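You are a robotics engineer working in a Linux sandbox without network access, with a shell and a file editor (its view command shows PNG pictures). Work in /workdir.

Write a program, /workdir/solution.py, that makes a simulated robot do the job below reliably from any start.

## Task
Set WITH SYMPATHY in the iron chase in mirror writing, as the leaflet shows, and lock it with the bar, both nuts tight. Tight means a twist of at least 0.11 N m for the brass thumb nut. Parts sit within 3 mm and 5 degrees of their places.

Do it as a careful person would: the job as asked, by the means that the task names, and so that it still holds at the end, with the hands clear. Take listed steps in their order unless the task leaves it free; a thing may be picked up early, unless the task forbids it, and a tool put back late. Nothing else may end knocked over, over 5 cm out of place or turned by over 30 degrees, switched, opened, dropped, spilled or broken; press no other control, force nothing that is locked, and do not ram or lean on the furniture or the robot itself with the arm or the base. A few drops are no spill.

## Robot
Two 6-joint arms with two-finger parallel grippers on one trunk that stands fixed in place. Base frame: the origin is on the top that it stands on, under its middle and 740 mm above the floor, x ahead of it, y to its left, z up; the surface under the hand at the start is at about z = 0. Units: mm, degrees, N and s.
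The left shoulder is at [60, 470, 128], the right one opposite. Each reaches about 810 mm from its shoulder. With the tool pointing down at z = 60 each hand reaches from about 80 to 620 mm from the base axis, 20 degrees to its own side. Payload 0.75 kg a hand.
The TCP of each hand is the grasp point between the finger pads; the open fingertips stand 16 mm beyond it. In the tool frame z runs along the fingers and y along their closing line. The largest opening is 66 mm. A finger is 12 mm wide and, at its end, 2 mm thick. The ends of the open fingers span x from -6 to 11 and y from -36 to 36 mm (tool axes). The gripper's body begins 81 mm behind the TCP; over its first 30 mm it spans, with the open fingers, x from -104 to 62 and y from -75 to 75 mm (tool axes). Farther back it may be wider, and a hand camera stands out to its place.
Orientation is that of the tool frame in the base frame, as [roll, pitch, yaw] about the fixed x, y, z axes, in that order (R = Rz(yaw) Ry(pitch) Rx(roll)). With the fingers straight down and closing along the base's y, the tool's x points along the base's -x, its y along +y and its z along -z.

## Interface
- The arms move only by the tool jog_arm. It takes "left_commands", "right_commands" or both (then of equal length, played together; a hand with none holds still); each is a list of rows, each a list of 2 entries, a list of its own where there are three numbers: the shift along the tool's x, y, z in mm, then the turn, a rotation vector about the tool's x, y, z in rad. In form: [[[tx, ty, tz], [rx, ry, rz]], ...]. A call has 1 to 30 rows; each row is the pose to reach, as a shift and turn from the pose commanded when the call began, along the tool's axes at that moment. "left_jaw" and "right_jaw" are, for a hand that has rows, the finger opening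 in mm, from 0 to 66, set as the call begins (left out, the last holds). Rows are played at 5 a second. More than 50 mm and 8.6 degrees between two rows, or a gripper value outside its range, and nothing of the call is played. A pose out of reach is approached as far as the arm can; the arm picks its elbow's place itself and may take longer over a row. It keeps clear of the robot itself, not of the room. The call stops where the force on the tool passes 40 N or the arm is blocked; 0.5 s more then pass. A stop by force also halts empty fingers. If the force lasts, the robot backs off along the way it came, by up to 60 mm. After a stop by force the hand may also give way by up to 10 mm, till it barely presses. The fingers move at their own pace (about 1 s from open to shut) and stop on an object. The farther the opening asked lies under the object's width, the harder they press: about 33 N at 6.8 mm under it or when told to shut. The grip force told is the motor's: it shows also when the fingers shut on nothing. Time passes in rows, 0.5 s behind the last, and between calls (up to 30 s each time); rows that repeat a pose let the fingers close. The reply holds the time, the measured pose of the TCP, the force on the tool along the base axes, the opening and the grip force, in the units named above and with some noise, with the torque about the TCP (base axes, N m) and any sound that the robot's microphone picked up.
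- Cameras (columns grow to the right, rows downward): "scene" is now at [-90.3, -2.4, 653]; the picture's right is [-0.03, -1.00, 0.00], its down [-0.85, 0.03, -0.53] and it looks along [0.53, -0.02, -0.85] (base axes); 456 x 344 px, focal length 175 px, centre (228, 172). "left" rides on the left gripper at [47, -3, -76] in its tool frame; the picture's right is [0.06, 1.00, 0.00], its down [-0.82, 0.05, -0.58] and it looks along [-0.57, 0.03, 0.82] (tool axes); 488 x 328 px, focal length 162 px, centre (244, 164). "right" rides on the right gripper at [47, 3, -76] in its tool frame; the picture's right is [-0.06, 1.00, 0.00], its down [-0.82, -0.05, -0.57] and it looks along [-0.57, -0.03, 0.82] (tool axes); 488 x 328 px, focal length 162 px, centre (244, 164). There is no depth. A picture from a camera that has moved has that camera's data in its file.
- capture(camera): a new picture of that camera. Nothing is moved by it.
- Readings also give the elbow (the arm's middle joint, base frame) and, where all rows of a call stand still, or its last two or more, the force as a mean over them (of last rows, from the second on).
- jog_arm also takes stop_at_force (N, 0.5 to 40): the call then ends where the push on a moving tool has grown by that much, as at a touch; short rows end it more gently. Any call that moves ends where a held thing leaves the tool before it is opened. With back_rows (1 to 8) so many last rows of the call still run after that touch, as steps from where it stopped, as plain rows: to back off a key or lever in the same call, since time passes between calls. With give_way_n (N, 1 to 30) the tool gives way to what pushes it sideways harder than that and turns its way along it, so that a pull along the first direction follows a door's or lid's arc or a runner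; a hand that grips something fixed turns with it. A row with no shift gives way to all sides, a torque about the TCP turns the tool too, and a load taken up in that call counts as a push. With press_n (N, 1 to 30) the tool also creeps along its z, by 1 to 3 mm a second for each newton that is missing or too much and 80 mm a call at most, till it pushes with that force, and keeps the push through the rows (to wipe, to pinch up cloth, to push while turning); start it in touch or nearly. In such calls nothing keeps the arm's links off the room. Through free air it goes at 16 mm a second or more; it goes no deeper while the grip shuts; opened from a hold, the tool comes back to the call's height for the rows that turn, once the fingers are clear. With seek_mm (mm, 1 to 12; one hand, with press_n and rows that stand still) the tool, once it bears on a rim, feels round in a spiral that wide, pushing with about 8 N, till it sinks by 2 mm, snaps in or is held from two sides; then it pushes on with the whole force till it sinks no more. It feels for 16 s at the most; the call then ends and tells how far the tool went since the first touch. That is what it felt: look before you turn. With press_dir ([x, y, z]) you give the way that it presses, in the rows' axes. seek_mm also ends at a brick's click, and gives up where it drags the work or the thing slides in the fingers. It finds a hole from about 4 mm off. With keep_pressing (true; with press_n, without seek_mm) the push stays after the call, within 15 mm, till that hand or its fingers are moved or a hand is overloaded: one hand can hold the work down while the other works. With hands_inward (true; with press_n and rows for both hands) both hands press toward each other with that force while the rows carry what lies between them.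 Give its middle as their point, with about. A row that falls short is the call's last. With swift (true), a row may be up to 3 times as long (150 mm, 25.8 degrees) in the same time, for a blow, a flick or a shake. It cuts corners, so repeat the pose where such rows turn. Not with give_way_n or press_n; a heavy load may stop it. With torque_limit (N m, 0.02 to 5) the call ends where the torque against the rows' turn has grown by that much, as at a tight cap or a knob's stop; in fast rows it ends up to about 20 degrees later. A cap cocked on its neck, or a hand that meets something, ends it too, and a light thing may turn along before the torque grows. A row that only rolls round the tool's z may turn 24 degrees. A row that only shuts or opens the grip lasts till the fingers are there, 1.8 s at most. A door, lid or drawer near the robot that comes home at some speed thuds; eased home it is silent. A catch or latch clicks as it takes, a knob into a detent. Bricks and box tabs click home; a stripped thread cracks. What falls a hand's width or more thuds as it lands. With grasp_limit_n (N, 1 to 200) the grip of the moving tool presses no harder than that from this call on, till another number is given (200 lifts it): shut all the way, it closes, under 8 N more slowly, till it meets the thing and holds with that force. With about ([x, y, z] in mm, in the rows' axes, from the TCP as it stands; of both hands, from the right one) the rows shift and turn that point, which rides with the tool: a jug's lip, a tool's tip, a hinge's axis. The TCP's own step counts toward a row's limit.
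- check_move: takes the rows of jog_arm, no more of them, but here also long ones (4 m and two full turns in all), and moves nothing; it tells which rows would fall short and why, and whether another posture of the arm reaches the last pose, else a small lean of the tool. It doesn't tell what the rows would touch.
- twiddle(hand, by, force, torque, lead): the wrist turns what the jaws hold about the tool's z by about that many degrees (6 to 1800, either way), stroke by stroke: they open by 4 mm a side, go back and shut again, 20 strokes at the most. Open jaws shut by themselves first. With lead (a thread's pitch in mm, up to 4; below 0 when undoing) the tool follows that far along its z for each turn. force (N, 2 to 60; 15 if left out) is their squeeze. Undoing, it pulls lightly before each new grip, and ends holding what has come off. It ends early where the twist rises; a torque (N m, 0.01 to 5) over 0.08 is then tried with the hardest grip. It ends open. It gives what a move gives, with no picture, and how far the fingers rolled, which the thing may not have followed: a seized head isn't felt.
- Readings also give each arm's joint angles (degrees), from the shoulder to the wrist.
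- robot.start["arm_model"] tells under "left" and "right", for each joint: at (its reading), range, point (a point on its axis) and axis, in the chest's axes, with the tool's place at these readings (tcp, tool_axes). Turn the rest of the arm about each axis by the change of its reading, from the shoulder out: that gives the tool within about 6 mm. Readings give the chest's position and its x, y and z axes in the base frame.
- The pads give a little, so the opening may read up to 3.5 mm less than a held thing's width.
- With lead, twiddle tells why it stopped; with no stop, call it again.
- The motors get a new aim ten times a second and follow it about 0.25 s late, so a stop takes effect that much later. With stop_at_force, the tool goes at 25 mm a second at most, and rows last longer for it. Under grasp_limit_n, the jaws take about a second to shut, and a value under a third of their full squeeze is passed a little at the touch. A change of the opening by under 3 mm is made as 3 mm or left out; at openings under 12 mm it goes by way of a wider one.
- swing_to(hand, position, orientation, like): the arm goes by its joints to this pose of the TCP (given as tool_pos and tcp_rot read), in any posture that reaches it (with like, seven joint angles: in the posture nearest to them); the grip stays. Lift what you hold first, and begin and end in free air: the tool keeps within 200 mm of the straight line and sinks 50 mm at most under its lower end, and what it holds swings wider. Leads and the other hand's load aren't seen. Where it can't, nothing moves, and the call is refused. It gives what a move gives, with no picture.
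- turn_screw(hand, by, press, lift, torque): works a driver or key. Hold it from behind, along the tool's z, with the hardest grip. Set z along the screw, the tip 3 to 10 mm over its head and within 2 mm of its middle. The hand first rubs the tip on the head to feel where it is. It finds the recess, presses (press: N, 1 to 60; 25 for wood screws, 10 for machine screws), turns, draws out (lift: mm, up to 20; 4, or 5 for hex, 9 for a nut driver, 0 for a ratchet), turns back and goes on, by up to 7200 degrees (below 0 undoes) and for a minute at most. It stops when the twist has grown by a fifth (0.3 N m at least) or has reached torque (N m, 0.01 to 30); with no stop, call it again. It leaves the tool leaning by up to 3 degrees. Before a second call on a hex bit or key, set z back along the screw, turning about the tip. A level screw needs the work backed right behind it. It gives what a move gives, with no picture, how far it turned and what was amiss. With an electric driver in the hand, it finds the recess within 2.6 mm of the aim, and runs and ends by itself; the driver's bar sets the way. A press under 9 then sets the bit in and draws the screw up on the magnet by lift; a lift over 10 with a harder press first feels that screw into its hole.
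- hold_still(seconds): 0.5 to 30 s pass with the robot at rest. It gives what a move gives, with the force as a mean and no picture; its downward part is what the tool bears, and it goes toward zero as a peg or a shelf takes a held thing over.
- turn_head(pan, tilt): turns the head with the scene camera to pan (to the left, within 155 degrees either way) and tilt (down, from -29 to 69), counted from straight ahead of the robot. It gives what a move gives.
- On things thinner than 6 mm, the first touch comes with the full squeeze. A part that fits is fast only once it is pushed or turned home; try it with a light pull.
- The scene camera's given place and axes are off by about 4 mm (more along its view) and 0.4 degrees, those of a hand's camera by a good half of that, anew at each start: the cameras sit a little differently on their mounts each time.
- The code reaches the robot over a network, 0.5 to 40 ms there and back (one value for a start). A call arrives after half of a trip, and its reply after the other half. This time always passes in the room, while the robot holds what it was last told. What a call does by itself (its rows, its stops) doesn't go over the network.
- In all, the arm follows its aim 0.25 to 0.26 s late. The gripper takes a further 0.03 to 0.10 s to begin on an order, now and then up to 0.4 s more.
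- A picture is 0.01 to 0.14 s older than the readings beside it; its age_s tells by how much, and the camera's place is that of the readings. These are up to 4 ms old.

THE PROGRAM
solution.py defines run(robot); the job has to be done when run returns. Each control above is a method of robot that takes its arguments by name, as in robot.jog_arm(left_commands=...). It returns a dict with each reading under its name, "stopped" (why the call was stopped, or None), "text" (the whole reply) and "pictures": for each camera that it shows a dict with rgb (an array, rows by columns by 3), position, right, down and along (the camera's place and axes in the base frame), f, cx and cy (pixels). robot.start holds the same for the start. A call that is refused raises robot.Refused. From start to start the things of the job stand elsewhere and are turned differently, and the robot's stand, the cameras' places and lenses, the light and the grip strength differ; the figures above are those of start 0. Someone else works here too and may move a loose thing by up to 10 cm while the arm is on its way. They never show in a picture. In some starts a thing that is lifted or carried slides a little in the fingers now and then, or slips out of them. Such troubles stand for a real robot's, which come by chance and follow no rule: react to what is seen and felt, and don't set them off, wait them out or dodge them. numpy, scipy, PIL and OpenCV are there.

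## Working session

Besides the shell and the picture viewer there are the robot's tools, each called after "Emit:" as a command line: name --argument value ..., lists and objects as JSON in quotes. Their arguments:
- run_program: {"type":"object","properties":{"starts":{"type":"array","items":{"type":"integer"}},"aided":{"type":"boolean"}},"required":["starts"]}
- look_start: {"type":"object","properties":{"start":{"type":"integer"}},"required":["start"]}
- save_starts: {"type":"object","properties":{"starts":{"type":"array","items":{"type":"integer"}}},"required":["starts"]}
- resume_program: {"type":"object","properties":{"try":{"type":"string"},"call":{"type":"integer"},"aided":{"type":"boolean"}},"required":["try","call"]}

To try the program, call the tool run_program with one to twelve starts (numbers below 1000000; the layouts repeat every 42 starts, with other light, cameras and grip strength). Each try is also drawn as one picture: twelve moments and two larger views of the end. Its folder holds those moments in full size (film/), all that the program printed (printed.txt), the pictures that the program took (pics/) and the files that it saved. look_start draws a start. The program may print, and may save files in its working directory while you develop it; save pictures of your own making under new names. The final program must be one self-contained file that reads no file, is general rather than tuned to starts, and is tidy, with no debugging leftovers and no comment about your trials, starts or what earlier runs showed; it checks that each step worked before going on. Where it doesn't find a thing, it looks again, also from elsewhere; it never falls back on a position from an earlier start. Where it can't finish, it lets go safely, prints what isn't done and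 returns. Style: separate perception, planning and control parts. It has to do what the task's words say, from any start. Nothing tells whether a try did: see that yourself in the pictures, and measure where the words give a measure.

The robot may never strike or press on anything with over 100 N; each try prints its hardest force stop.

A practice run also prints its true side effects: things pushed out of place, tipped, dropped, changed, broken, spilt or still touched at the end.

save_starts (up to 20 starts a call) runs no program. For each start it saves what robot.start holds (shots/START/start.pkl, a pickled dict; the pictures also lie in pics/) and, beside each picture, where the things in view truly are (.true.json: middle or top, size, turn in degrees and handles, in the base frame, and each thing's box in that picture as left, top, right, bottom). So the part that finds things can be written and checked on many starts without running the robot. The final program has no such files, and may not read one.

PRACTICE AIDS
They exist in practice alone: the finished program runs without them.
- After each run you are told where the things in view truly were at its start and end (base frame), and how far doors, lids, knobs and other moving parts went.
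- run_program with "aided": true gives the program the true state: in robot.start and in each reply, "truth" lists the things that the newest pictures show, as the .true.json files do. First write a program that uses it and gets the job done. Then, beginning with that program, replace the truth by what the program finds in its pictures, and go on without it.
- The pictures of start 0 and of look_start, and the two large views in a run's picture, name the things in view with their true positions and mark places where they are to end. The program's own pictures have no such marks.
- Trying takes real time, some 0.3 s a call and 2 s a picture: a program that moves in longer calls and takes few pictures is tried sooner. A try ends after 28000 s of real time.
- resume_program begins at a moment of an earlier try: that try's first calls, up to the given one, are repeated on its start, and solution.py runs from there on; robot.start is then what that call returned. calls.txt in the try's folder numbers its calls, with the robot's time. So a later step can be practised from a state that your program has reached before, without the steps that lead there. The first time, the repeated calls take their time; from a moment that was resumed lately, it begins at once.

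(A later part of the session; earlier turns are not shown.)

```bash
cd /workdir; awk '/^HOME 5/{f=1} /^HOME 6/{print; exit} f' runs/031_start126/dev.txt | grep -E "rest|push|HOME|chase" | tail -32 | cut -c1-125; grep -h "^HOME" runs/03[01]_start*/dev.txt | grep strip | awk '{print $2, $4, $5}' | tr -d '[' | awk '{a[$1]=a[$1] " " $2} END{for(k in a) print k, a[k]}'; sed -n '/^Slot/,/^def within/p;/^def within/,+6p' src/50_chain.py src/20_shapes.py src/10_geometry.py | head -50
```

```text
    push t 430.9 [-5.6 -1.1 -1.2 -0.   0.3 -0.4] F [2.9, -6.1, -1.6] o 55.9 0.0
    chase True 0 69 69 69 m0.87 [-42.06   0.31] 0.02
    rest strip(-30.8,-1.3,23.7) y-2 t0 m0.92 g42 v1F [-4.14 -1.58 -0.    0.   -0.   -1.77]
    chase True 0 72 72 72 m0.91 [-42.04   0.31] 0.04
    rest strip(-30.7,-1.6,23.7) y-2 t0 m0.88 g30 v1F [ 0.02 -0.24  0.   -0.   -0.   -0.03]
    push t 437.5 [-10.9  -0.2   1.2  -0.3  -0.1  -0. ] F [0.4, -0.8, 2.2] o 55.9 0.0
    push t 439.2 [-1.  -1.6  2.7 -0.   0.2 -0.7] F [-7.9, 8.1, 3.6] o 55.4 0.0
    push t 440.5 [-4.5  0.1  0.4  0.   0.1 -0.1] F [2.5, -5.2, -0.6] o 55.9 0.0
    chase True 0 70 70 70 m0.88 [-41.99   0.37] 0.04
    rest strip(-28.2,0.3,23.7) y-1 t0 m0.73 g28 v1F [-1.71  0.01 -0.   -0.   -0.   -0.9 ]
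    chase True 0 75 75 75 m0.92 [-41.98   0.36] 0.05
    rest strip(-28.2,0.4,23.7) y-1 t0 m0.80 g22 v1F [ 0.01  0.02  0.   -0.   -0.    0.12]
    push t 446.8 [-7.9 -0.4  1.1 -0.1  0.  -0.1] F [-0.3, -0.7, 1.3] o 55.9 0.1
    push t 448.3 [-0.7 -1.3  1.   0.3  0.3 -0.4] F [-8.1, 8.3, 2.8] o 55.9 0.3
    push t 449.6 [-5.2 -0.3  0.1  0.  -0.3 -0.3] F [2.5, -6.0, -0.6] o 55.9 0.2
    chase True 0 72 72 72 m0.88 [-41.93   0.36] 0.04
    rest strip(-27.5,0.3,23.7) y-0 t0 m0.75 g28 v1F [-1.04 -0.1  -0.   -0.   -0.   -0.45]
    chase True 0 73 73 73 m0.91 [-41.94   0.32] 0.05
    rest strip(-27.4,-0.1,23.7) y-0 t0 m0.76 g20 v1F [ 0.04 -0.33  0.    0.   -0.   -0.04]
    push t 456.2 [-8.1 -0.5  2.1 -0.3 -0.2 -0.1] F [0.1, -0.5, 1.7] o 55.9 0.0
    push t 457.6 [-0.3 -0.8  2.6  0.1  0.1 -0.2] F [-6.8, 8.7, 3.4] o 56.1 1.1
    push t 459.0 [-4.7  0.6 -1.   0.1 -0.   0. ] F [2.8, -5.8, -1.3] o 55.9 0.0
    chase True 0 73 72 72 m0.90 [-41.91   0.36] 0.05
    rest strip(-27.2,0.2,23.7) y-0 t0 m0.72 g26 v1F [-0.84 -0.13 -0.   -0.   -0.   -0.36]
    chase True 0 73 73 73 m0.90 [-41.94   0.34] 0.06
    rest strip(-27.2,0.3,23.7) y-0 t0 m0.72 g18 v1F [ 0.03  0.14 -0.    0.   -0.    0.07]
    push t 465.6 [-6.9 -0.4  1.5 -0.  -0.3  0.3] F [0.8, -1.5, 1.5] o 55.9 0.1
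    push t 467.0 [-0.1 -0.9  1.3  0.4  0.4 -0. ] F [-6.5, 7.6, 3.0] o 55.9 0.1
    push t 468.4 [-4.3  0.1 -0.1  0.2 -0.1 -0.2] F [3.4, -5.7, -0.6] o 55.9 0.1
    chase True 0 73 73 73 m0.90 [-41.91   0.4 ] 0.06
    rest strip(-26.9,0.3,23.7) y0 t0 m0.69 g24 v1F [-0.49 -0.05 -0.   -0.   -0.   -0.03]
HOME 6 strip [-0.52 -0.11 -0.   -0.   -0.   -0.03] t 471.0 cpu 29
6  -0.19 -0.67 -0.42 -0.52 -0.55 -0.38 -0.37 -0.5 -0.46 0.16 -0.27 -0.39 -0.33 -0.52 0.71 -0.7 -0.11 0.54 -0.53 -0.64 3.04 -0.54 -0.72 -0.52
15  -0.04 -0.2 -0.08 -0.03 -0.8 0.01 -0.48 -0.36 -0.28 -0.23 -0.48 0.04 0.12 -0.61 -0.26 0.81 0.33 0.36 -0.1 -0.11 -0.19 -0.31
Slot = collections.namedtuple('Slot', 'shape frame spare')


def lay_out():
    """The parts' places in the chase in the leaflet's order, with the room left beside each."""
    slots, x, depth, width = [], CHASE_BACK, BLOCK_DEPTH + ROUNDING, 2 * (STRIP_HALF[0] + ROUNDING)
    for row in ROWS:
        y = -CHASE_SIDE
        for shape in map(BLOCKS.get, row):
            y += 2 * shape.half[0] + ROUNDING / 2
            middle = x - depth / 2, y - shape.half[0], CHASE_FLOOR + shape.half[2]
            slots.append(Slot(shape, pose(rz(-np.pi / 2), middle), CHASE_SIDE - y))
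        x -= depth + width
        slots.append(Slot(STRIP, shift(x + width / 2, 0, CHASE_FLOOR + STRIP_HALF[2]), x - STUD_X - 3))
    slots.append(Slot(BAR, shift(STUD_X, 0, CHASE_FLOOR + BAR_HALF[2]), 0))
    nut_height = CHASE_FLOOR + 2 * BAR_HALF[2] + NUT_HALF[2]
    return slots + [Slot(NUT, shift(STUD_X, y, nut_height), 0) for y in (-STUD_Y, STUD_Y)]


def symmetries(shape):
    step = 30 if shape is NUT else 180 if shape in (STRIP, BAR, BLOCKS['I']) else 360
    return [pose(rz(yaw * DEG)) for yaw in range(0, 360, step)]


def settled(shape, frame):
    """Of the poses in which a part looks the same, the one that has a face or its top most nearly level."""
    if shape in (STRIP, BAR):
        return min((frame @ pose(ry(angle * DEG)) for angle in range(0, 360, 90 if shape is STRIP else 180)), key=lean)
    if shape is NUT and abs(frame[2, 2]) < 0.9:
        return frame @ pose(rz(np.arctan2(frame[2, 1], frame[2, 0])))
    return frame


def within(part, chase):
def within(part, chase):
    return (np.abs(apply(inverse(chase.frame), part.centre))[:2] < CHASE_HALF[:2]).all()


SLOTS = lay_out()
NEEDED = collections.Counter([CHASE] + [slot.shape for slot in SLOTS])
"""Sets WITH SYMPATHY in the iron chase in mirror writing and locks it with the bar and both nuts.
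```

```bash
cd /workdir; for d in runs/028_start* runs/03[01]_start*; do awk -v d=$(basename $d) '/^move/{n=$3; sub(/\(.*/,"",n); f=1} /^    shut/{if(f&&n=="strip")printf "%s/%s ",$(NF-1),$NF; f=0}' $d/dev.txt; done; echo; grep -c "" runs/031_start127/dev.txt; grep -E "^move [0-9]+ strip|INJECT.*strip|HOME.*strip|^    shut.* o 1[123]\." runs/031_start127/dev.txt | cut -c1-140;  grep -E "^move [0-9]+ (M|W)|rest (M|W)|TROUBLE" runs/031_start136/dev.txt | cut -c1-140
```

```text
12.9/26.8 12.9/27.7 12.9/27.4 12.9/27.9 12.9/27.5 12.7/32.9 12.7/33.4 13.0/25.9 13.0/26.0 13.0/26.1 13.0/30.5 12.9/28.3 12.9/21.2 12.9/21.0 12.8/32.7 12.8/32.7 12.8/33.6 12.9/31.7 12.9/31.1 12.7/33.0 12.7/33.0 12.7/32.9 12.7/33.2 13.1/22.0 13.1/21.9 12.8/33.2 12.8/32.8 12.8/32.9 12.8/32.6 12.8/33.7 12.8/32.8 12.8/32.4 12.8/32.6 13.0/21.9 13.0/22.0 12.9/32.9 12.9/33.2 13.0/28.1 13.0/27.9 12.8/32.3 12.8/33.0 12.7/33.1 12.7/32.5 13.0/31.3 13.0/31.3 13.0/31.0 12.9/30.2 12.9/30.3 12.7/29.3 12.0/30.1 12.7/33.2 11.8/33.1 11.8/33.1 12.7/33.5 13.0/20.9 13.0/21.2 13.0/21.0 12.7/32.9 0.0/26.1 0.0/26.1 13.0/32.8 12.7/32.8 12.7/33.0 12.7/32.7 11.8/33.0 11.8/32.8 12.7/33.6 12.7/32.7 13.0/32.6 12.7/32.9 12.7/33.2 13.0/32.9 12.7/32.5 12.7/33.0 12.7/33.0 12.7/32.9 12.9/30.5 12.9/29.8 12.9/27.2 12.9/26.7 
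1579
move 6 strip(121.7,276.9,17.4) y124 t0 m0.79 g189 v7F left cost 0.3 open 28 tilt 0 roll 0 direct
    shut t 444.6 [ 0.1  0.6  0.2 -0.9 -0.3 -0. ] F [2.7, -1.0, 0.5] o 12.7 33.2
INJECT 6 strip [-11.2   12.61  43.97   0.     0.   -14.02] t 449.4
move 6 strip(-46.8,17.6,31.1) y176 t5 m0.79 g117 v5 left cost 1.2 open 28 tilt 5 roll 0 [ 92.  225.   17.4]
    shut t 477.6 [ 1.1 -0.7  1.4  0.2 -0.2  0.1] F [-1.7, 1.4, -0.3] o 11.8 33.1
move 6 strip(93.0,224.0,17.4) y31 t0 m0.65 g16 v1F left cost 0.3 open 28 tilt 0 roll 0 direct
    shut t 506.1 [-0.  -0.2  0.8 -0.1 -0.2 -0.3] F [3.4, -1.5, -0.1] o 11.8 33.1
HOME 6 strip [ 0.71 -0.74 -0.   -0.   -0.   -0.16] t 535.1 cpu 35
move 15 strip(-41.0,-386.1,17.4) y169 t0 m0.95 g219 v7F right cost 1.1 open 28 tilt 12 roll 0 direct
    shut t 1267.7 [-0.4  0.1  1.1  0.7  0.6  0. ] F [0.5, 0.0, 0.3] o 12.7 33.5
HOME 15 strip [ 0.81 -0.05  0.    0.   -0.    0.07] t 1307.7 cpu 70
move 1 W(-17.0,434.3,11.5) y-116 t0 m0.84 g250 v7F left cost 0.6 open 44 tilt 10 roll 0 direct
TROUBLE injected drop
move 1 W(-24.2,4.1,28.8) y-121 t0 m0.89 g156 v3F left cost 1.6 open 44 tilt 0 roll 0 [ 69.  225.   22.5]
    rest W(70.8,225.5,22.5) y-120 t0 m0.91 g61 v1F [ 1.78  0.5   0.    0.   -0.    0.09]
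move 1 W(70.8,225.5,22.5) y-120 t0 m0.91 g61 v1F left cost 0.6 open 44 tilt 10 roll 0 direct
    rest W(-5.4,-26.5,28.8) y-90 t0 m0.79 g41 v1F [-0.26  1.29 -0.    0.   -0.    0.11]
move 9 M(54.7,136.0,22.5) y21 t0 m0.75 g211 v7F left cost 0.8 open 44 tilt 0 roll 0 direct
TROUBLE injected drop
move 9 M(-91.3,-17.2,28.8) y77 t180 m0.83 g163 v6F? right cost 6.8 open 44 tilt 30 roll 0 [ -92.   -300.     27.62]
    rest M(-87.3,-302.2,26.0) y153 t75 m0.78 g19 v1? [ 4.67 -2.24  1.55  6.67 12.96 -0.12]
move 9 M(-85.1,-303.5,26.1) y-28 t105 m0.83 g28 v1? right cost 7.7 open 44 tilt 45 roll 0 [ -69.   -325.     26.42]
    rest M(-67.2,-328.5,24.6) y-68 t5 m0.48 g11 v1? [ 1.83 -3.48  2.06  4.16  2.92 -7.79]
move 9 M(-67.1,-328.2,22.5) y-68 t180 m0.87 g129 v4F? right cost 6.5 open 44 tilt 40 roll 0 [ -69.   -300.     26.29]
    rest M(-69.0,-300.9,26.4) y144 t74 m0.85 g23 v1? [ 0.03 -0.93  1.88  9.49 12.97  0.31]
move 9 M(-66.4,-302.1,27.1) y139 t106 m0.66 g24 v1? right cost 7.9 open 44 tilt 46 roll 0 [ -46.   -325.     26.42]
    rest M(-45.1,-326.6,24.6) y109 t0 m0.45 g7 v1? [  0.88  -1.61   2.11   0.02   0.2  -10.6 ]
move 9 M(-44.8,-326.9,22.5) y-71 t180 m0.90 g138 v4F? right cost 6.2 open 44 tilt 40 roll 0 [ -69.   -300.     26.29]
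    rest M(-68.4,-301.2,26.8) y148 t74 m0.85 g23 v1? [ 0.65 -1.2   2.32  8.42 13.52 -0.35]
move 9 M(-65.7,-302.3,27.8) y140 t106 m0.75 g32 v1? right cost 7.9 open 44 tilt 46 roll 0 [ -46.   -325.     26.42]
    rest M(-47.4,-320.0,23.7) y118 t7 m0.44 g6 v1? [-1.41  4.98  1.21  6.47  3.56 -1.6 ]
move 9 M(-46.9,-320.5,22.5) y118 t180 m0.91 g148 v4F? right cost 5.8 open 44 tilt 40 roll 0 [ -69.   -300.     26.29]
    rest M(-68.4,-300.2,26.8) y151 t74 m0.85 g23 v1? [ 0.55 -0.21  2.32  7.84 14.1  -0.13]
move 9 M(-66.0,-301.6,27.7) y149 t106 m0.77 g34 v1? right cost 7.9 open 44 tilt 46 roll 0 [ -46.   -325.     26.42]
    rest M(-44.4,-326.7,24.8) y119 t0 m0.45 g7 v1? [ 1.64 -1.74  2.27  0.19 -0.25 -1.02]
move 9 M(-44.2,-326.8,22.5) y-61 t180 m0.88 g132 v4F? right cost 6.4 open 44 tilt 40 roll 0 [ -69.   -300.     26.29]
    rest M(-69.0,-301.3,26.3) y144 t75 m0.82 g21 v1? [ 0.   -1.34  1.8   9.21 12.41  0.34]
move 9 M(-66.4,-302.3,27.0) y-44 t105 m0.64 g22 v1? right cost 7.9 open 44 tilt 46 roll 0 [ -46.   -325.     26.42]
    rest M(-47.0,-326.9,24.8) y-59 t0 m0.46 g9 v1? [-0.96 -1.91  2.35 -0.17  0.26  0.8 ]
move 9 M(-46.8,-326.8,22.5) y120 t180 m0.91 g139 v4F? right cost 5.8 open 44 tilt 40 roll 0 [ -69.   -300.     26.29]
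    rest M(-66.4,-302.9,24.5) y127 t90 m0.88 g30 v1F? [ 2.56 -2.89 -0.    0.    0.    0.45]
move 9 M(-66.4,-302.9,24.5) y127 t90 m0.88 g30 v1F? right cost 7.0 open 44 tilt 40 roll 0 [ -46.   -325.     24.67]
    rest M(-45.4,-326.5,22.5) y119 t0 m0.80 g47 v1F? [ 0.59 -1.47  0.   -0.    0.   -0.73]
move 9 M(-45.4,-326.5,22.5) y119 t0 m0.80 g47 v1F right cost 0.7 open 44 tilt 0 roll 0 direct
    rest M(-48.7,-33.0,28.8) y-90 t0 m0.71 g39 v1F [-0.72  0.94 -0.   -0.   -0.   -0.31]
TROUBLE injected drop
```

```bash
cd /workdir; ls; wc -l src/*
```

```text
dev
pics
runs
shots
solution.py
src
start0
tmp
    96 src/10_geometry.py
   265 src/20_shapes.py
   323 src/30_camera.py
   458 src/40_parts.py
    57 src/50_chain.py
   318 src/60_plan.py
   197 src/70_arm.py
   694 src/80_job.py
  2408 total
```

```bash
cd /workdir; cat src/80*
```

```text
class Scout:
    """Moves the hands about and keeps the bench's parts up to date from their pictures."""

    LOW, HIGH = np.array([-225.0, -480.0]), np.array([205.0, 480.0])

    def __init__(self, robot):
        base = inverse(self._find_mat(robot))
        self.bench = Bench()
        self.arms = [Arm(robot, name, base) for name in ('left', 'right')]
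        self.planner = Planner(self.bench, self.arms, base)

    @staticmethod
    def _find_mat(robot):
        mat = find_mat(robot.start['pictures']['scene'])
        for pan, tilt in itertools.product((0, 25, -25), (58, 45)):
            if mat is None:
                robot.turn_head(pan=pan, tilt=tilt)
                mat = find_mat(robot.capture(camera='scene')['pictures']['scene'])
        if mat is None:
            raise Trouble('the mat was not found')
        return mat

    def _go(self, arm, goal, **options):
        if not arm.in_step:
            arm.resume_aim()
        if np.linalg.norm(goal[:3, 3] - arm.tool()[:3, 3]) > 150:
            arm.anchor = np.eye(4)
        load = load_points(arm.load.shape, arm.held) if arm.load else None
        path = (self.planner.route(arm, arm.joints, goal, load, arm.load)
                or self.planner.route(arm, arm.joints, goal, load, arm.load, room=0.1))
        if path is None:
            raise Trouble(f'no free way for the {arm.name} arm')
        arm.parked = False
        arm.follow(path, 50 if arm.load else 70, rest=1, **options)

    def park(self, arm):
        if not arm.parked:
            self._go(arm, arm.calibration.shoulder @ pose(tool_down(0), (250, 0, 90)))
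            arm.parked = True

    def travel(self, arm, goal, jaw=None):
        """Takes a hand to a pose through free air, with the other arm out of the way."""
        for other in self.arms:
            if other is not arm:
                self.park(other)
        self._go(arm, goal, **({} if jaw is None else {arm.name + '_jaw': jaw}))

    def back_off(self, arm):
        """Draws a hand out of the parts: an empty one along its fingers, a loaded one straight up."""
        if not arm.in_step:
            arm.resume_aim()
        tool = arm.tool()
        if arm.load:
            rise = SAFE_HEIGHT - 12 - apply(tool @ arm.held, arm.load.shape.corners)[:, 2].min()
            if rise > 0:
                arm.reach(shift(z=min(rise, 15)) @ tool, 8, free=False)
                path = [joints for joints in arm.line(shift(z=rise) @ tool) if arm.chain.slack(joints) > 0]
                arm.follow(path + [arm.solve(backed_off(tool))], 20, free=False)
        elif apply(tool, TIP)[2] < SAFE_HEIGHT:
            arm.reach(tool @ shift(z=-12), 7)
            arm.reach(backed_off(tool), rest=1)

    def observe(self, stations):
        """The views from these arms and tool poses."""
        views = []
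        for arm in sorted(self.arms, key=lambda arm: arm.parked):
            goals = [tool for taker, tool in stations if taker is arm]
            while goals:
                goals.sort(key=lambda tool: -np.abs((arm.solve(tool) - arm.joints) * (3, 3, 3, 1, 1, 0.8)).max())
                try:
                    self.travel(arm, goals.pop(), 66)
                    views.append(arm.look())
                    say('  view', arm.name, arm.tool()[:3, 3], views[-1].located, len(arm.calibration.sightings), difference(arm.tool(), arm.calibration.tool(arm.joints)) * DD)  #dev
                except Trouble as trouble:
                    say('  view failed', trouble)  #dev
                    self.back_off(arm)
        return views

    def calibrate(self):
        """Lets each arm learn its errors from the mat, starting at a corner, where no grid line can be mistaken."""
        views = []
        for arm, side in zip(self.arms, (1, -1)):
            for x, y, yaw, tilt in ((-20, 310, 45, 0), (30, 400, -60, -12), (-60, 330, -20, 12), (60, 270, 80, 0)):
                choices = [pose(tool_down(side * (yaw + more) * DEG, tilt * DEG), (x, side * y, 135)) for more in (0, -30, 30, -60)]
                views += self.observe([(arm, tool) for tool in choices if self.planner.strain(arm, tool) < NEVER][:1])
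        return views

    def survey(self, low, high, views=()):
        """Looks over the table between two corners, forgets the loose parts that are gone and adds new ones."""
        low, high = np.maximum(low, self.LOW), np.minimum(high, self.HIGH)
        points = lattice(*[np.linspace(a, b, int((b - a) / 35) + 2) for a, b in zip(low, high)], [20.0])
        count = 3 + int(np.prod(high - low) / 26000)
        stations = self.planner.viewpoints(points, UP, count, (120,), (-15, 0, 15, 30), 25 + count * 1.5, views)
        views = list(views) + self.observe(stations)
        if len(views) > count:
            views = [arm.calibration.locate(view.picture, view.opening, False)
                     for arm in self.arms for view in views if view.calibration is arm.calibration]
        for view in views_of(views, self.bench.chase.corners, 2) if self.bench.of(CHASE) else ():
            if np.linalg.norm(view.frame[:3, 3] - self.bench.chase.centre) < 240:
                self.check_chase(view)
        for part in self.bench.loose:
            if (part.centre[:2] > low).all() and (part.centre[:2] < high).all():
                chosen = views_of(views, part.corners, 7)
                if not chosen or self.bench.fit(part, chosen).match < 0.5:
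                    self.bench.parts.remove(part)
        self.bench.discover(views, low, high)
        for part in [part for part in self.bench.parts if not part.sure and not part.studies]:
            self.study(part)
        say('bench', *['\n    ' + desc(part) for part in self.bench.parts])  #dev

    def take_stock(self):
        """Calibrates the arms and finds the parts; it looks again while the chase is missing."""
        views = self.calibrate()
        for _ in range(3):
            self.survey(self.LOW, self.HIGH, views)
            if self.bench.of(CHASE):
                return
            views = []
        raise Trouble('the chase was not found')

    def study(self, part):
        """Looks at a part from several sides and reads it anew; drops it from the bench if nothing is there."""
        faces = np.vstack([np.eye(3), -np.eye(3)])
        normals = faces @ part.frame[:3, :3].T
        shown = normals[:, 2] > -0.5
        points = apply(part.frame, faces * part.shape.half)
        stations = self.planner.viewpoints(points[shown], normals[shown], 3, (80, 110), (-15, 0, 15, 30, 45), 25, part.views)
        views = part.views[-5:] + self.observe(stations)
        say('study', desc(part))  #dev
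        self.bench.parts.remove(part)
        found = [self.bench.refit(Part(part.shape, part.frame), views)]
        if part.shape.name in BLOCKS:
            found = [self.bench.best_block(views, found[0].frame, part.shape.half), self.bench.find_block(views, part.centre)]
        else:
            found.append(self.bench.find_other(part.shape, views, part.centre, np.arctan2(-part.frame[0, 1], part.frame[1, 1])))
        best = max(filter(None, found), key=lambda other: other.gain, default=None)
        say('   ->', *[other and desc(other) for other in found])  #dev
        if best and best.match > 0.42 and self.bench.has_room(best):
            best.studies = part.studies + 1
            self.bench.parts.append(best)

    def search(self, shape, place):
        """Looks for a missing part in ever wider circles."""
        say('search', shape.name, place)  #dev
        count = len(self.bench.parts)
        for radius in (45, 135, 1000):
            radius += shape.half.max() - 15
            self.survey(place[:2] - radius, place[:2] + radius)
            if len(self.bench.parts) > count:
                return

    def lose(self, part, place):
        self.bench.parts.remove(part)
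        self.search(part.shape, place)

    def confirm(self, part, view, read):
        """Checks in a close view that a part is still where it was, and that a block is the one it was taken for."""
        moved = self.bench.track(part, view)
        say('    pick', moved, desc(self.bench.last))  #dev
        if moved is None:
            self.lose(part, part.centre)
        if moved is None or moved > 4:
            raise Trouble(f'the {part.shape.name} was not where it had been seen')
        if read and not self.bench.read_again(part):
            raise Trouble(f'the {part.shape.name} had been misread')
        if read and not part.sure and part.studies < 2:
            self.study(part)
            raise Trouble(f'the {part.shape.name} could not be read')

    def find_again(self, part, view, expected):
        """Measures a part that has just been put down or pushed."""
        part.frame = expected
        self.bench.refit(part, [view])
        say('    rest', desc(part), difference(part.frame, expected) * DD)  #dev
        if part.match < 0.55:
            count = len(self.bench.parts)
            self.study(part)
            if len(self.bench.parts) < count:
                self.search(part.shape, expected[:3, 3])
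        elif part.shape.name in BLOCKS and not part.sure:
            self.bench.read_again(part)

    def check_chase(self, view):
        """Measures the chase in a view; False if it isn't where it was."""
        chase, solids = self.bench.chase, self.bench.around(self.bench.chase)
        fits = [fit_edges(Part(CHASE, chase.frame), [view], solids, reaches, (give, give, 1e-3, 1e-5, 1e-5, give / 120))
                for give, reaches in ((0.15, (2, 1.5)), (2, (4, 2.5, 1.5)), (5, (12, 7, 4, 2.5, 1.5)))]
        best = fits[np.argmax([found.gain - doubt for found, doubt in zip(fits, (0, 5, 10))])]
        say('    chase', view.located, fits.index(best), *[f'{f.gain:.0f}' for f in fits], f'm{best.match:.2f}', best.centre[:2], f'{heading(best.frame) / DEG:.2f}')  #dev
        if best.match > 0.4:
            self.bench.move(chase, best.frame)
        return best.match > 0.4

    def view_chase(self, seen):
        """Adds views of the inside of the chase to those seen; it is searched for if they don't show it."""
        for _ in range(3):
            points = apply(self.bench.chase.frame, lattice((-45, -10, 15, 45), (-75, -25, 25, 75), [15]))
            views = self.observe(self.planner.viewpoints(points, UP, 3, (90, 120), (-15, 0, 15, 30), 30, seen))
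            if sum(map(self.check_chase, views)) > len(views) / 2:
                return seen + views
            self.find_chase()
        raise Trouble('the chase was not found again')

    def find_chase(self):
        """Finds the chase after it has been moved, with what is set in it."""
        old = self.bench.chase
        filling = [part for part in self.bench.parts if part.set]
        self.bench.parts = [part for part in self.bench.parts if part not in filling + [old]]
        self.survey(old.centre[:2] - 220, old.centre[:2] + 220)
        new = (self.bench.of(CHASE) or [old])[0]
        self.bench.parts = [part for part in self.bench.parts if not within(part, new)] + filling + [old]
        self.bench.move(old, new.frame)


class Setter:
    """Picks the parts and sets them in the chase."""

    def __init__(self, scout):
        self.scout, self.bench, self.planner = scout, scout.bench, scout.planner
        self.filled, self.started, self.in_doubt = [None] * len(SLOTS), {}, False

    def offset(self, part, index):
        """A part's shift and turn from its place, in the chase's axes."""
        frame = inverse(self.bench.chase.frame) @ part.frame
        steps = [difference(frame @ turned, SLOTS[index].frame) for turned in symmetries(part.shape)]
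        return min(steps, key=lambda step: abs(step[5])) * (1, 1, 1, 1, 1, part.shape is not NUT)

    def strays(self, part, index):
        """The least and the most that a part's corners are off their places, along the chase's axes."""
        step, corners = self.offset(part, index), part.shape.corners @ SLOTS[index].frame[:3, :3].T
        shifts = step[:3] + corners @ turn(step[3:]).T - corners
        return shifts.min(0), shifts.max(0)

    def is_placed(self, part, index):
        """Whether a part lies so near its place that what follows will bring it home."""
        (low, high), (least, most) = self.strays(part, index), {
            NUT: ((-3, -3, -3), (3, 3, 9)), BAR: ((-2.5, -2.5, -4), (2.5, 2.5, 3)),
            STRIP: ((-40, -9, -5), (5, 9, 5))}.get(part.shape, ((-4, -3, -4), (3, 7, 2.5)))
        return (low > least).all() and (high < most).all()

    def is_packed(self, strip, index):
        return self.is_placed(strip, index) and self.strays(strip, index)[0][0] > -1.2

    def mark_set(self, part, index):
        say('HOME', index, part.shape.name, self.offset(part, index) * DD, 't', max(arm.reply['clock'] for arm in self.scout.arms), f'cpu {time.process_time():.0f}')  #dev
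        self.filled[index], part.set = part, True
        self.in_doubt |= index + 1 < len(SLOTS) and SLOTS[index + 1].shape is BAR

    def enclose(self, arm, goal):
        """Brings open fingers round a part."""
        arm.reach(goal @ shift(z=-22))
        arm.settle(goal @ shift(z=-22), 1.2, 3, 3)
        arm.creep(goal)
        rep(arm, '    at', goal)  #dev
        if (inverse(arm.tool()) @ goal)[2, 3] > 6 or arm.settle(goal, 0.9, 1, 5) > 2.5:
            raise Trouble('the fingers did not get round a part')

    def take(self, move):
        """Checks that the part is as expected, grips it and lifts it."""
        part, (_, arm, grasp, opening) = move.part, move.pick
        self.scout.travel(arm, backed_off(part.frame @ grasp.entry), opening)
        KIND[0] = 'pick'  #dev
        self.scout.confirm(part, arm.look(), move.rest is None and part.shape.name in BLOCKS)
        self.enclose(arm, part.frame @ grasp.entry)
        arm.set_jaw(0)
        rep(arm, '    shut', part.frame @ grasp.entry)  #dev
        if not -4.5 < arm.opening - grasp.width < 1.5:
            arm.set_jaw(opening)
            raise Trouble(f'the grip on the {part.shape.name} failed')
        held = inverse(arm.tool()) @ part.frame
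        held = nudged(held, np.r_[0, -held[1, 3], 0, np.cross(held[:3, :3] @ grasp.hold[:3, 1], (0, 1, 0))])
        arm.load, arm.held, part.views = part, held, []
        self.scout.back_off(arm)

    def check_load(self, arm):
        """Measures in a new picture how the part sits in the fingers. Returns the view."""
        KIND[0] = 'held'  #dev
        view, part = arm.look(), arm.load
        tool = arm.tool()
        tries = [fit_edges(Part(part.shape, part.frame), [view], [], (4, 2.5, 1.5), (1, 0.3, 1.2, 0.01, 0.1, 0.015), tool[:3, :3])]
        for x, z, pitch in lattice((0, -4, 4), (0, 5), (0, -0.25, 0.25)) if tries[0].match < 0.62 else ():
            start = Part(part.shape, tool @ nudged(arm.held, np.array([x, 0, z, 0, pitch * (part.shape.half.max() < 30), 0])))
            tries.append(fit_edges(start, [view], [], (7, 4, 2.5, 1.5), (3, 0.3, 3, 0.01, 0.2, 0.015), tool[:3, :3]))
        best = max(tries, key=lambda found: found.gain + 3 * (found is tries[0]))
< truncated lines 287-405 >
...ve. True if they have gone into its holes."""
        feet = np.array([(0, y, -arm.load.shape.half[2]) for y in holes])
        for push in (5, 8):
            arm.creep(self._tool(arm, target, *aside, above - push), 2)
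            rep(arm, '    peck', self._tool(arm, target, *aside, above))  #dev
            self._aim(arm)
            depth = STUD_TOP - apply(inverse(self.bench.chase.frame) @ arm.load.frame, feet)[:, 2].max()
            say('    holes', (apply(inverse(self.bench.chase.frame) @ arm.load.frame, feet) - (STUD_X, 0, STUD_TOP)).ravel())  #dev
            if not 1.6 < depth < 3:
                break
        return depth > 2.6

    def thread_on(self, arm, target, holes):
        """Brings the load's holes over the studs and lowers it a little, again and again till they are in."""
        above = STUD_TOP - target[2, 3] + arm.load.shape.half[2]
        self.scout.travel(arm, self._tool(arm, target, 0, 0, above + 22))
        self._aim(arm)
        for attempt in range(14):
            aside = rz(2.4 * attempt)[:2, 0] * 0.6 * max(attempt - 1, 0) ** 0.5
            arm.reach(self._tool(arm, target, *aside, above + 4), 6)
            self._aim(arm)
            arm.settle(self._tool(arm, target, *aside, above + 3), 0.45, 1.5)
            rep(arm, '    over', self._tool(arm, target, *aside, above + 3))  #dev
            if self._peck(arm, target, aside, above, holes):
                return
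        raise Trouble(f'the {arm.load.shape.name} would not go on')

    def set_bar(self, arm, index, target):
        """Threads the bar on the studs, dips one end in, touches the wall with it and lowers the other."""
        self.thread_on(arm, target, (-STUD_Y, STUD_Y))
        for side in (1, -1, 1, -1):
            for x, y, z in ((0, 2, 18), (0, 2, 12.5), (-0.5, -3.3, 12.5)):
                self._bring(arm, target, x, side * y, z, side * DIP, limit=NEVER)
            if self._bring(arm, target, -0.5, side * -2.2, 6, limit=NEVER)[2] < 10:
                return self.let_go(arm, 5)
        raise Trouble('the bar does not go down')

    def set_nut(self, arm, index, target):
        self.thread_on(arm, target, (0,))
        nut, arm.load = arm.load, None
        nut.set, self.started[index] = True, [nut, 0.0]
        self.turn_nut(arm, index)

    def resume_nut(self, nut, index):
        """Takes hold again of a nut that was left on its stud."""
        nut.set, self.started[index] = True, self.started.get(index, [nut, 0.0])
        choice = self.planner.easiest([self._hold_nut(index, yaw) for yaw in np.arange(0, 360, 30) * DEG])
        if choice is None:
            raise Trouble('the nut is out of reach')
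        arm, tool = choice[0], inverse(nut.frame) @ choice[1]
        self.scout.travel(arm, backed_off(nut.frame @ tool), NUT_OPENING + 5)
        height = self._nut_height(arm, index)
        self.started[index][1] = max(self.started[index][1], (THREAD - height + 1.5) * 2 * np.pi)
        self.enclose(arm, nut.frame @ tool)
        self._grip_nut(arm)
        self.turn_nut(arm, index)

    def _nut_height(self, arm, index):
        """How far a started nut is seen to be above the bar. One that isn't on its stud is looked for."""
        view, nut = arm.look(), self.started[index][0]
        self.scout.check_chase(view)
        seen = fit_edges(Part(NUT, nut.frame), [view], self.bench.around(nut), (5, 3, 2, 1.5), (0.3, 0.3, 4, 1e-4, 1e-4, 1e-4))
        say('    nut', seen.match, self.offset(seen, index) * DD)  #dev
        if seen.match < 0.45:
            del self.started[index]
            self.scout.lose(nut, nut.centre)
            raise Trouble('the nut is not on its stud')
        return self.offset(seen, index)[2]

    def _grip_nut(self, arm):
        arm.set_jaw(0)
        if arm.opening < 23:
            arm.set_jaw(NUT_OPENING)
            raise Trouble('the grip on the nut failed')

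    def _hold_nut(self, index, yaw):
        """The tool's pose on a started nut, which has sunk by the thread's pitch of 1 mm for each turn."""
        nut, turned = self.started[index]
        nut.frame = self.bench.chase.frame @ shift(z=max(THREAD - turned / (2 * np.pi), 0)) @ SLOTS[index].frame
        return nut.frame @ pose(rz(yaw)) @ NUT_HOLD

    def _swivel(self, arm, index, angle, **options):
        """Takes the hand clockwise round a nut's axis. Returns the last pose aimed at."""
        start = heading(inverse(self._hold_nut(index, 0) @ inverse(NUT_HOLD)) @ arm.tool() @ inverse(NUT_HOLD))
        tools = [self._hold_nut(index, start - part) for part in np.linspace(0, angle, 2 + int(abs(angle) / (15 * DEG)))[1:]]
        arm.follow([arm.solve(tool) for tool in tools], 70, free=False, **options)
        return tools[-1]

    def _stroke(self, arm, index, end):
        """Turns a gripped nut till the wrist's roll is at an end, by small steps near the bar. True if it is tight."""
        twists = [0.0]
        while arm.joints[5] < end - 3 * DEG:
            start, free_run = arm.joints[5], THREAD * 2 * np.pi - self.started[index][1]
            angle = min(end - start, max(free_run, (4 if twists[-1] > 0.05 else 10) * DEG))
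            goal = self._swivel(arm, index, angle, **({'torque_limit': 0.15} if angle > 20 * DEG else {}))
            self.started[index][1] += arm.joints[5] - start
            twists.append(arm.twist())
            rep(arm, f'      turn {self.started[index][1] / DEG:.0f} tw {twists[-1]:.2f} {arm.reply[arm.name + "_torque"][2]}', goal)  #dev
            if twists[-1] > 0.24 or max(twists[:-3], default=0) > max(0.13, max(twists[-3:]) - 0.01):
                return True
        return False

    def turn_nut(self, arm, index):
        """Screws down the nut between the fingers, stroke by stroke."""
        low, high = arm.roll_range()
        say('    range', low / DEG, high / DEG, arm.joints / DEG)  #dev
        try:
            while not self._stroke(arm, index, high):
                if self.started[index][1] > 10 * 2 * np.pi:
                    raise Trouble('the nut does not get tight')
                arm.set_jaw(NUT_OPENING)
                goal = self._swivel(arm, index, low - arm.joints[5])
                rep(arm, '    back', goal)  #dev
                arm.settle(goal, 1.2, 1.5, 3)
                self._grip_nut(arm)
                rep(arm, '    shut', goal)  #dev
        finally:
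            arm.set_jaw(NUT_OPENING)
        self.scout.back_off(arm)
        if self._nut_height(arm, index) < 4:
            self.mark_set(self.started[index][0], index)

    def strangers(self, index):
        """The loose parts that lie in or on the chase, save one that is in the place to be filled next."""
        return [part for part in self.bench.loose if within(part, self.bench.chase)
                and not (part.shape is SLOTS[index].shape and self.is_placed(part, index))]

    def fill(self, index):
        """Does the next step toward having a slot filled. What doesn't belong in the chase is taken out first."""
        slot, strangers = SLOTS[index], self.strangers(index)
        if index in self.started:
            return self.resume_nut(self.started[index][0], index)
        loose = [part for part in self.bench.loose if part.shape is slot.shape]
        for part in loose:
            if self.is_placed(part, index):
                return {STRIP: self.push_strip, NUT: self.resume_nut}.get(slot.shape, self.mark_set)(part, index)
        others = [part for part in strangers if part not in loose or self.in_doubt]
        clearing = next(filter(None, map(self.planner.relay, others)), None)
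        parts = [part for part in loose if part in strangers] or [part for part in loose if part.sure] or loose
        if clearing or set(others) - set(loose):
            self.carry(clearing, index, others[0])
        elif parts:
            goals = [self.bench.chase.frame @ slot.frame @ turned for turned in symmetries(slot.shape)]
            self.carry(self.planner.next_move(parts, goals), index, parts[0])
        else:
            self.look_for(slot.shape, index)

    def carry(self, move, index, wanted=None):
        """Makes a move. Without one, the part that is wanted may not lie as it is thought to."""
        if move is None:
            if wanted:
                self.scout.study(wanted)
            raise Trouble('no way was found to grip a part')
        part, arm, entry = move.part, move.pick.arm, move.part.frame @ move.pick.grasp.entry
        say(f'move {index} {desc(part)} {arm.name} cost {move.cost:.1f} open {move.pick.opening} tilt {lean(entry @ pose(ry(np.pi))) / DEG:.0f} roll {move.pick.grasp.roll / DEG:.0f}', 'direct' if move.rest is None else move.target[:3, 3])  #dev
        target = inverse(self.bench.chase.frame) @ move.target
        try:
            self.take(move)
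            if move.rest is not None:
                return self.lay_down(arm, move.target, move.rest)
            if part.shape is NUT:
                return self.set_nut(arm, index, target)
            {STRIP: self.set_strip, BAR: self.set_bar}.get(part.shape, self.set_block)(arm, index, target)
            place = self.bench.chase.frame @ target
            self.check_rest(arm, part, shift(*(part.centre - place[:3, 3])[:2]) @ place)
            self.in_doubt |= not self.is_placed(part, index)
        except Trouble as trouble:
            say('trouble', trouble)  #dev
            self.planner.failures.append((arm, entry))
            if arm.load:
                self.in_doubt |= move.rest is None
                self.put_back(arm)
            raise

    def put_back(self, arm):
        """After trouble, lays what a hand still holds on the mat, or looks for what it has lost."""
        part = arm.load
        for _ in range(3):
            with contextlib.suppress(Trouble):
                arm.set_jaw(0)
                if arm.opening < 5:
                    break
                self.scout.back_off(arm)
                move = self.planner.unload(arm)
                if move:
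                    self.lay_down(arm, move.target, move.rest)
            if not arm.load:
                return
        place = arm.tool()[:3, 3]
        self.empty_hand(arm)
        self.scout.lose(part, place)

    def empty_hand(self, arm):
        """Lowers what a hand may hold straight down, lets go of it and backs off."""
        if arm.load and arm.opening > 5:
            bottom = apply(arm.tool() @ arm.held, arm.load.shape.corners)[:, 2].min()
            with contextlib.suppress(Trouble):
                arm.creep(shift(z=self.bench.level(arm.tool()[:3, 3]) - bottom) @ arm.tool())
        if arm.load:
            arm.load = None
            arm.set_jaw(arm.opening + 10)
        self.scout.back_off(arm)

    def look_for(self, shape, index):
        """Looks closer at the parts that may have been misread, turns them up, or else looks everywhere."""
        doubtful = [part for part in self.bench.loose if part.shape.colour == shape.colour == WOOD
                    and (not part.sure or len(self.bench.of(part.shape)) > NEEDED[part.shape])]
        part = min(doubtful, key=lambda part: (part.studies, -part.match), default=None)
        if part and part.studies < 2:
            self.scout.study(part)
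        elif part and not part.sure and part.studies < 4 and part.match > 0.55 and lean(part.frame) > 45 * DEG:
            part.studies += 1
            self.carry(self.planner.relay(part), index)
        else:
            self.scout.survey(self.scout.LOW, self.scout.HIGH)

    def is_home(self, index, views):
        """Whether the views show a set part in its place. A strip is hidden by what follows it."""
        part = self.filled[index]
        if part.shape is STRIP and self.filled[index + 1]:
            return True
        seen, views = Part(part.shape, part.frame), views_of(views, part.corners, 4)
        self.bench.parts[self.bench.parts.index(part)] = seen
        self.bench.refit(seen, views)
        legible = legibility(seen, views, self.bench.around(seen)) if part.shape.name in BLOCKS else 1
        self.bench.parts[self.bench.parts.index(seen)] = part
        say('    home', index, desc(seen), f'l{legible:.2f}', *self.strays(seen, index))  #dev
        home = seen.match > 0.42 and legible > 0.3 and (self.is_packed if part.shape is STRIP else self.is_placed)(seen, index)
        part.frame = seen.frame if home else part.frame
        return home

    def faults(self):
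        """Looks the chase over, twice if need be. Returns the filled slots whose parts aren't right."""
        views, faults = [], [index for index, part in enumerate(self.filled) if part]
        for _ in range(2):
            views = self.scout.view_chase(views)
            faults = [index for index in faults if not self.is_home(index, views)]
            if not faults:
                break
        return faults

    def mend(self):
        """While no nut is on, takes a part that isn't right, and all that was set after it, for loose again."""
        self.in_doubt, faults = False, self.faults()
        say('mend', faults)  #dev
        if faults and not self.started:
            undone = list(filter(None, self.filled[faults[0]:]))
            self.filled[faults[0]:] = [None] * (len(SLOTS) - faults[0])
            for part in undone:
                part.set = False
            self.scout.study(undone[0])

    def work(self):
        """Fills the slots in their order; the chase is looked over before it is locked and when things go wrong."""
        steps = collections.Counter()
        for k in range(START[0]): self.filled[k] = False  #dev
        while None in self.filled:
            index = self.filled.index(None)
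            self.scout.arms[0].robot.note('state', state=snap(self))  #dev
            if index >= STOP[0]: return  #dev
            steps[index] += 1
            if steps[index] > 24:
                raise Trouble(f'the {SLOTS[index].shape.name} could not be set')
            try:
                self.mend() if self.in_doubt and not self.strangers(index) or steps[index] % 8 == 0 else self.fill(index)
            except Trouble as trouble:
                say('TROUBLE', trouble)  #dev
                for arm in self.scout.arms:
                    with contextlib.suppress(Trouble):
                        self.empty_hand(arm)


def run(robot):
    robot = Logged(robot)  #dev
    scout, undone = None, range(len(SLOTS))
    try:
        scout = Scout(robot)
        scout.take_stock()
        setter = Setter(scout)
        try:
            setter.work()
        finally:
            undone = [index for index, part in enumerate(setter.filled) if not part]
        undone += setter.faults()
    except Trouble as trouble:
        print('Stopped:', trouble)
    for arm in scout.arms if scout else ():
        with contextlib.suppress(Trouble):
            scout.park(arm)
    print('Not in place: ' + ', '.join(SLOTS[index].shape.name for index in undone) if undone else 'Set and locked.')
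```

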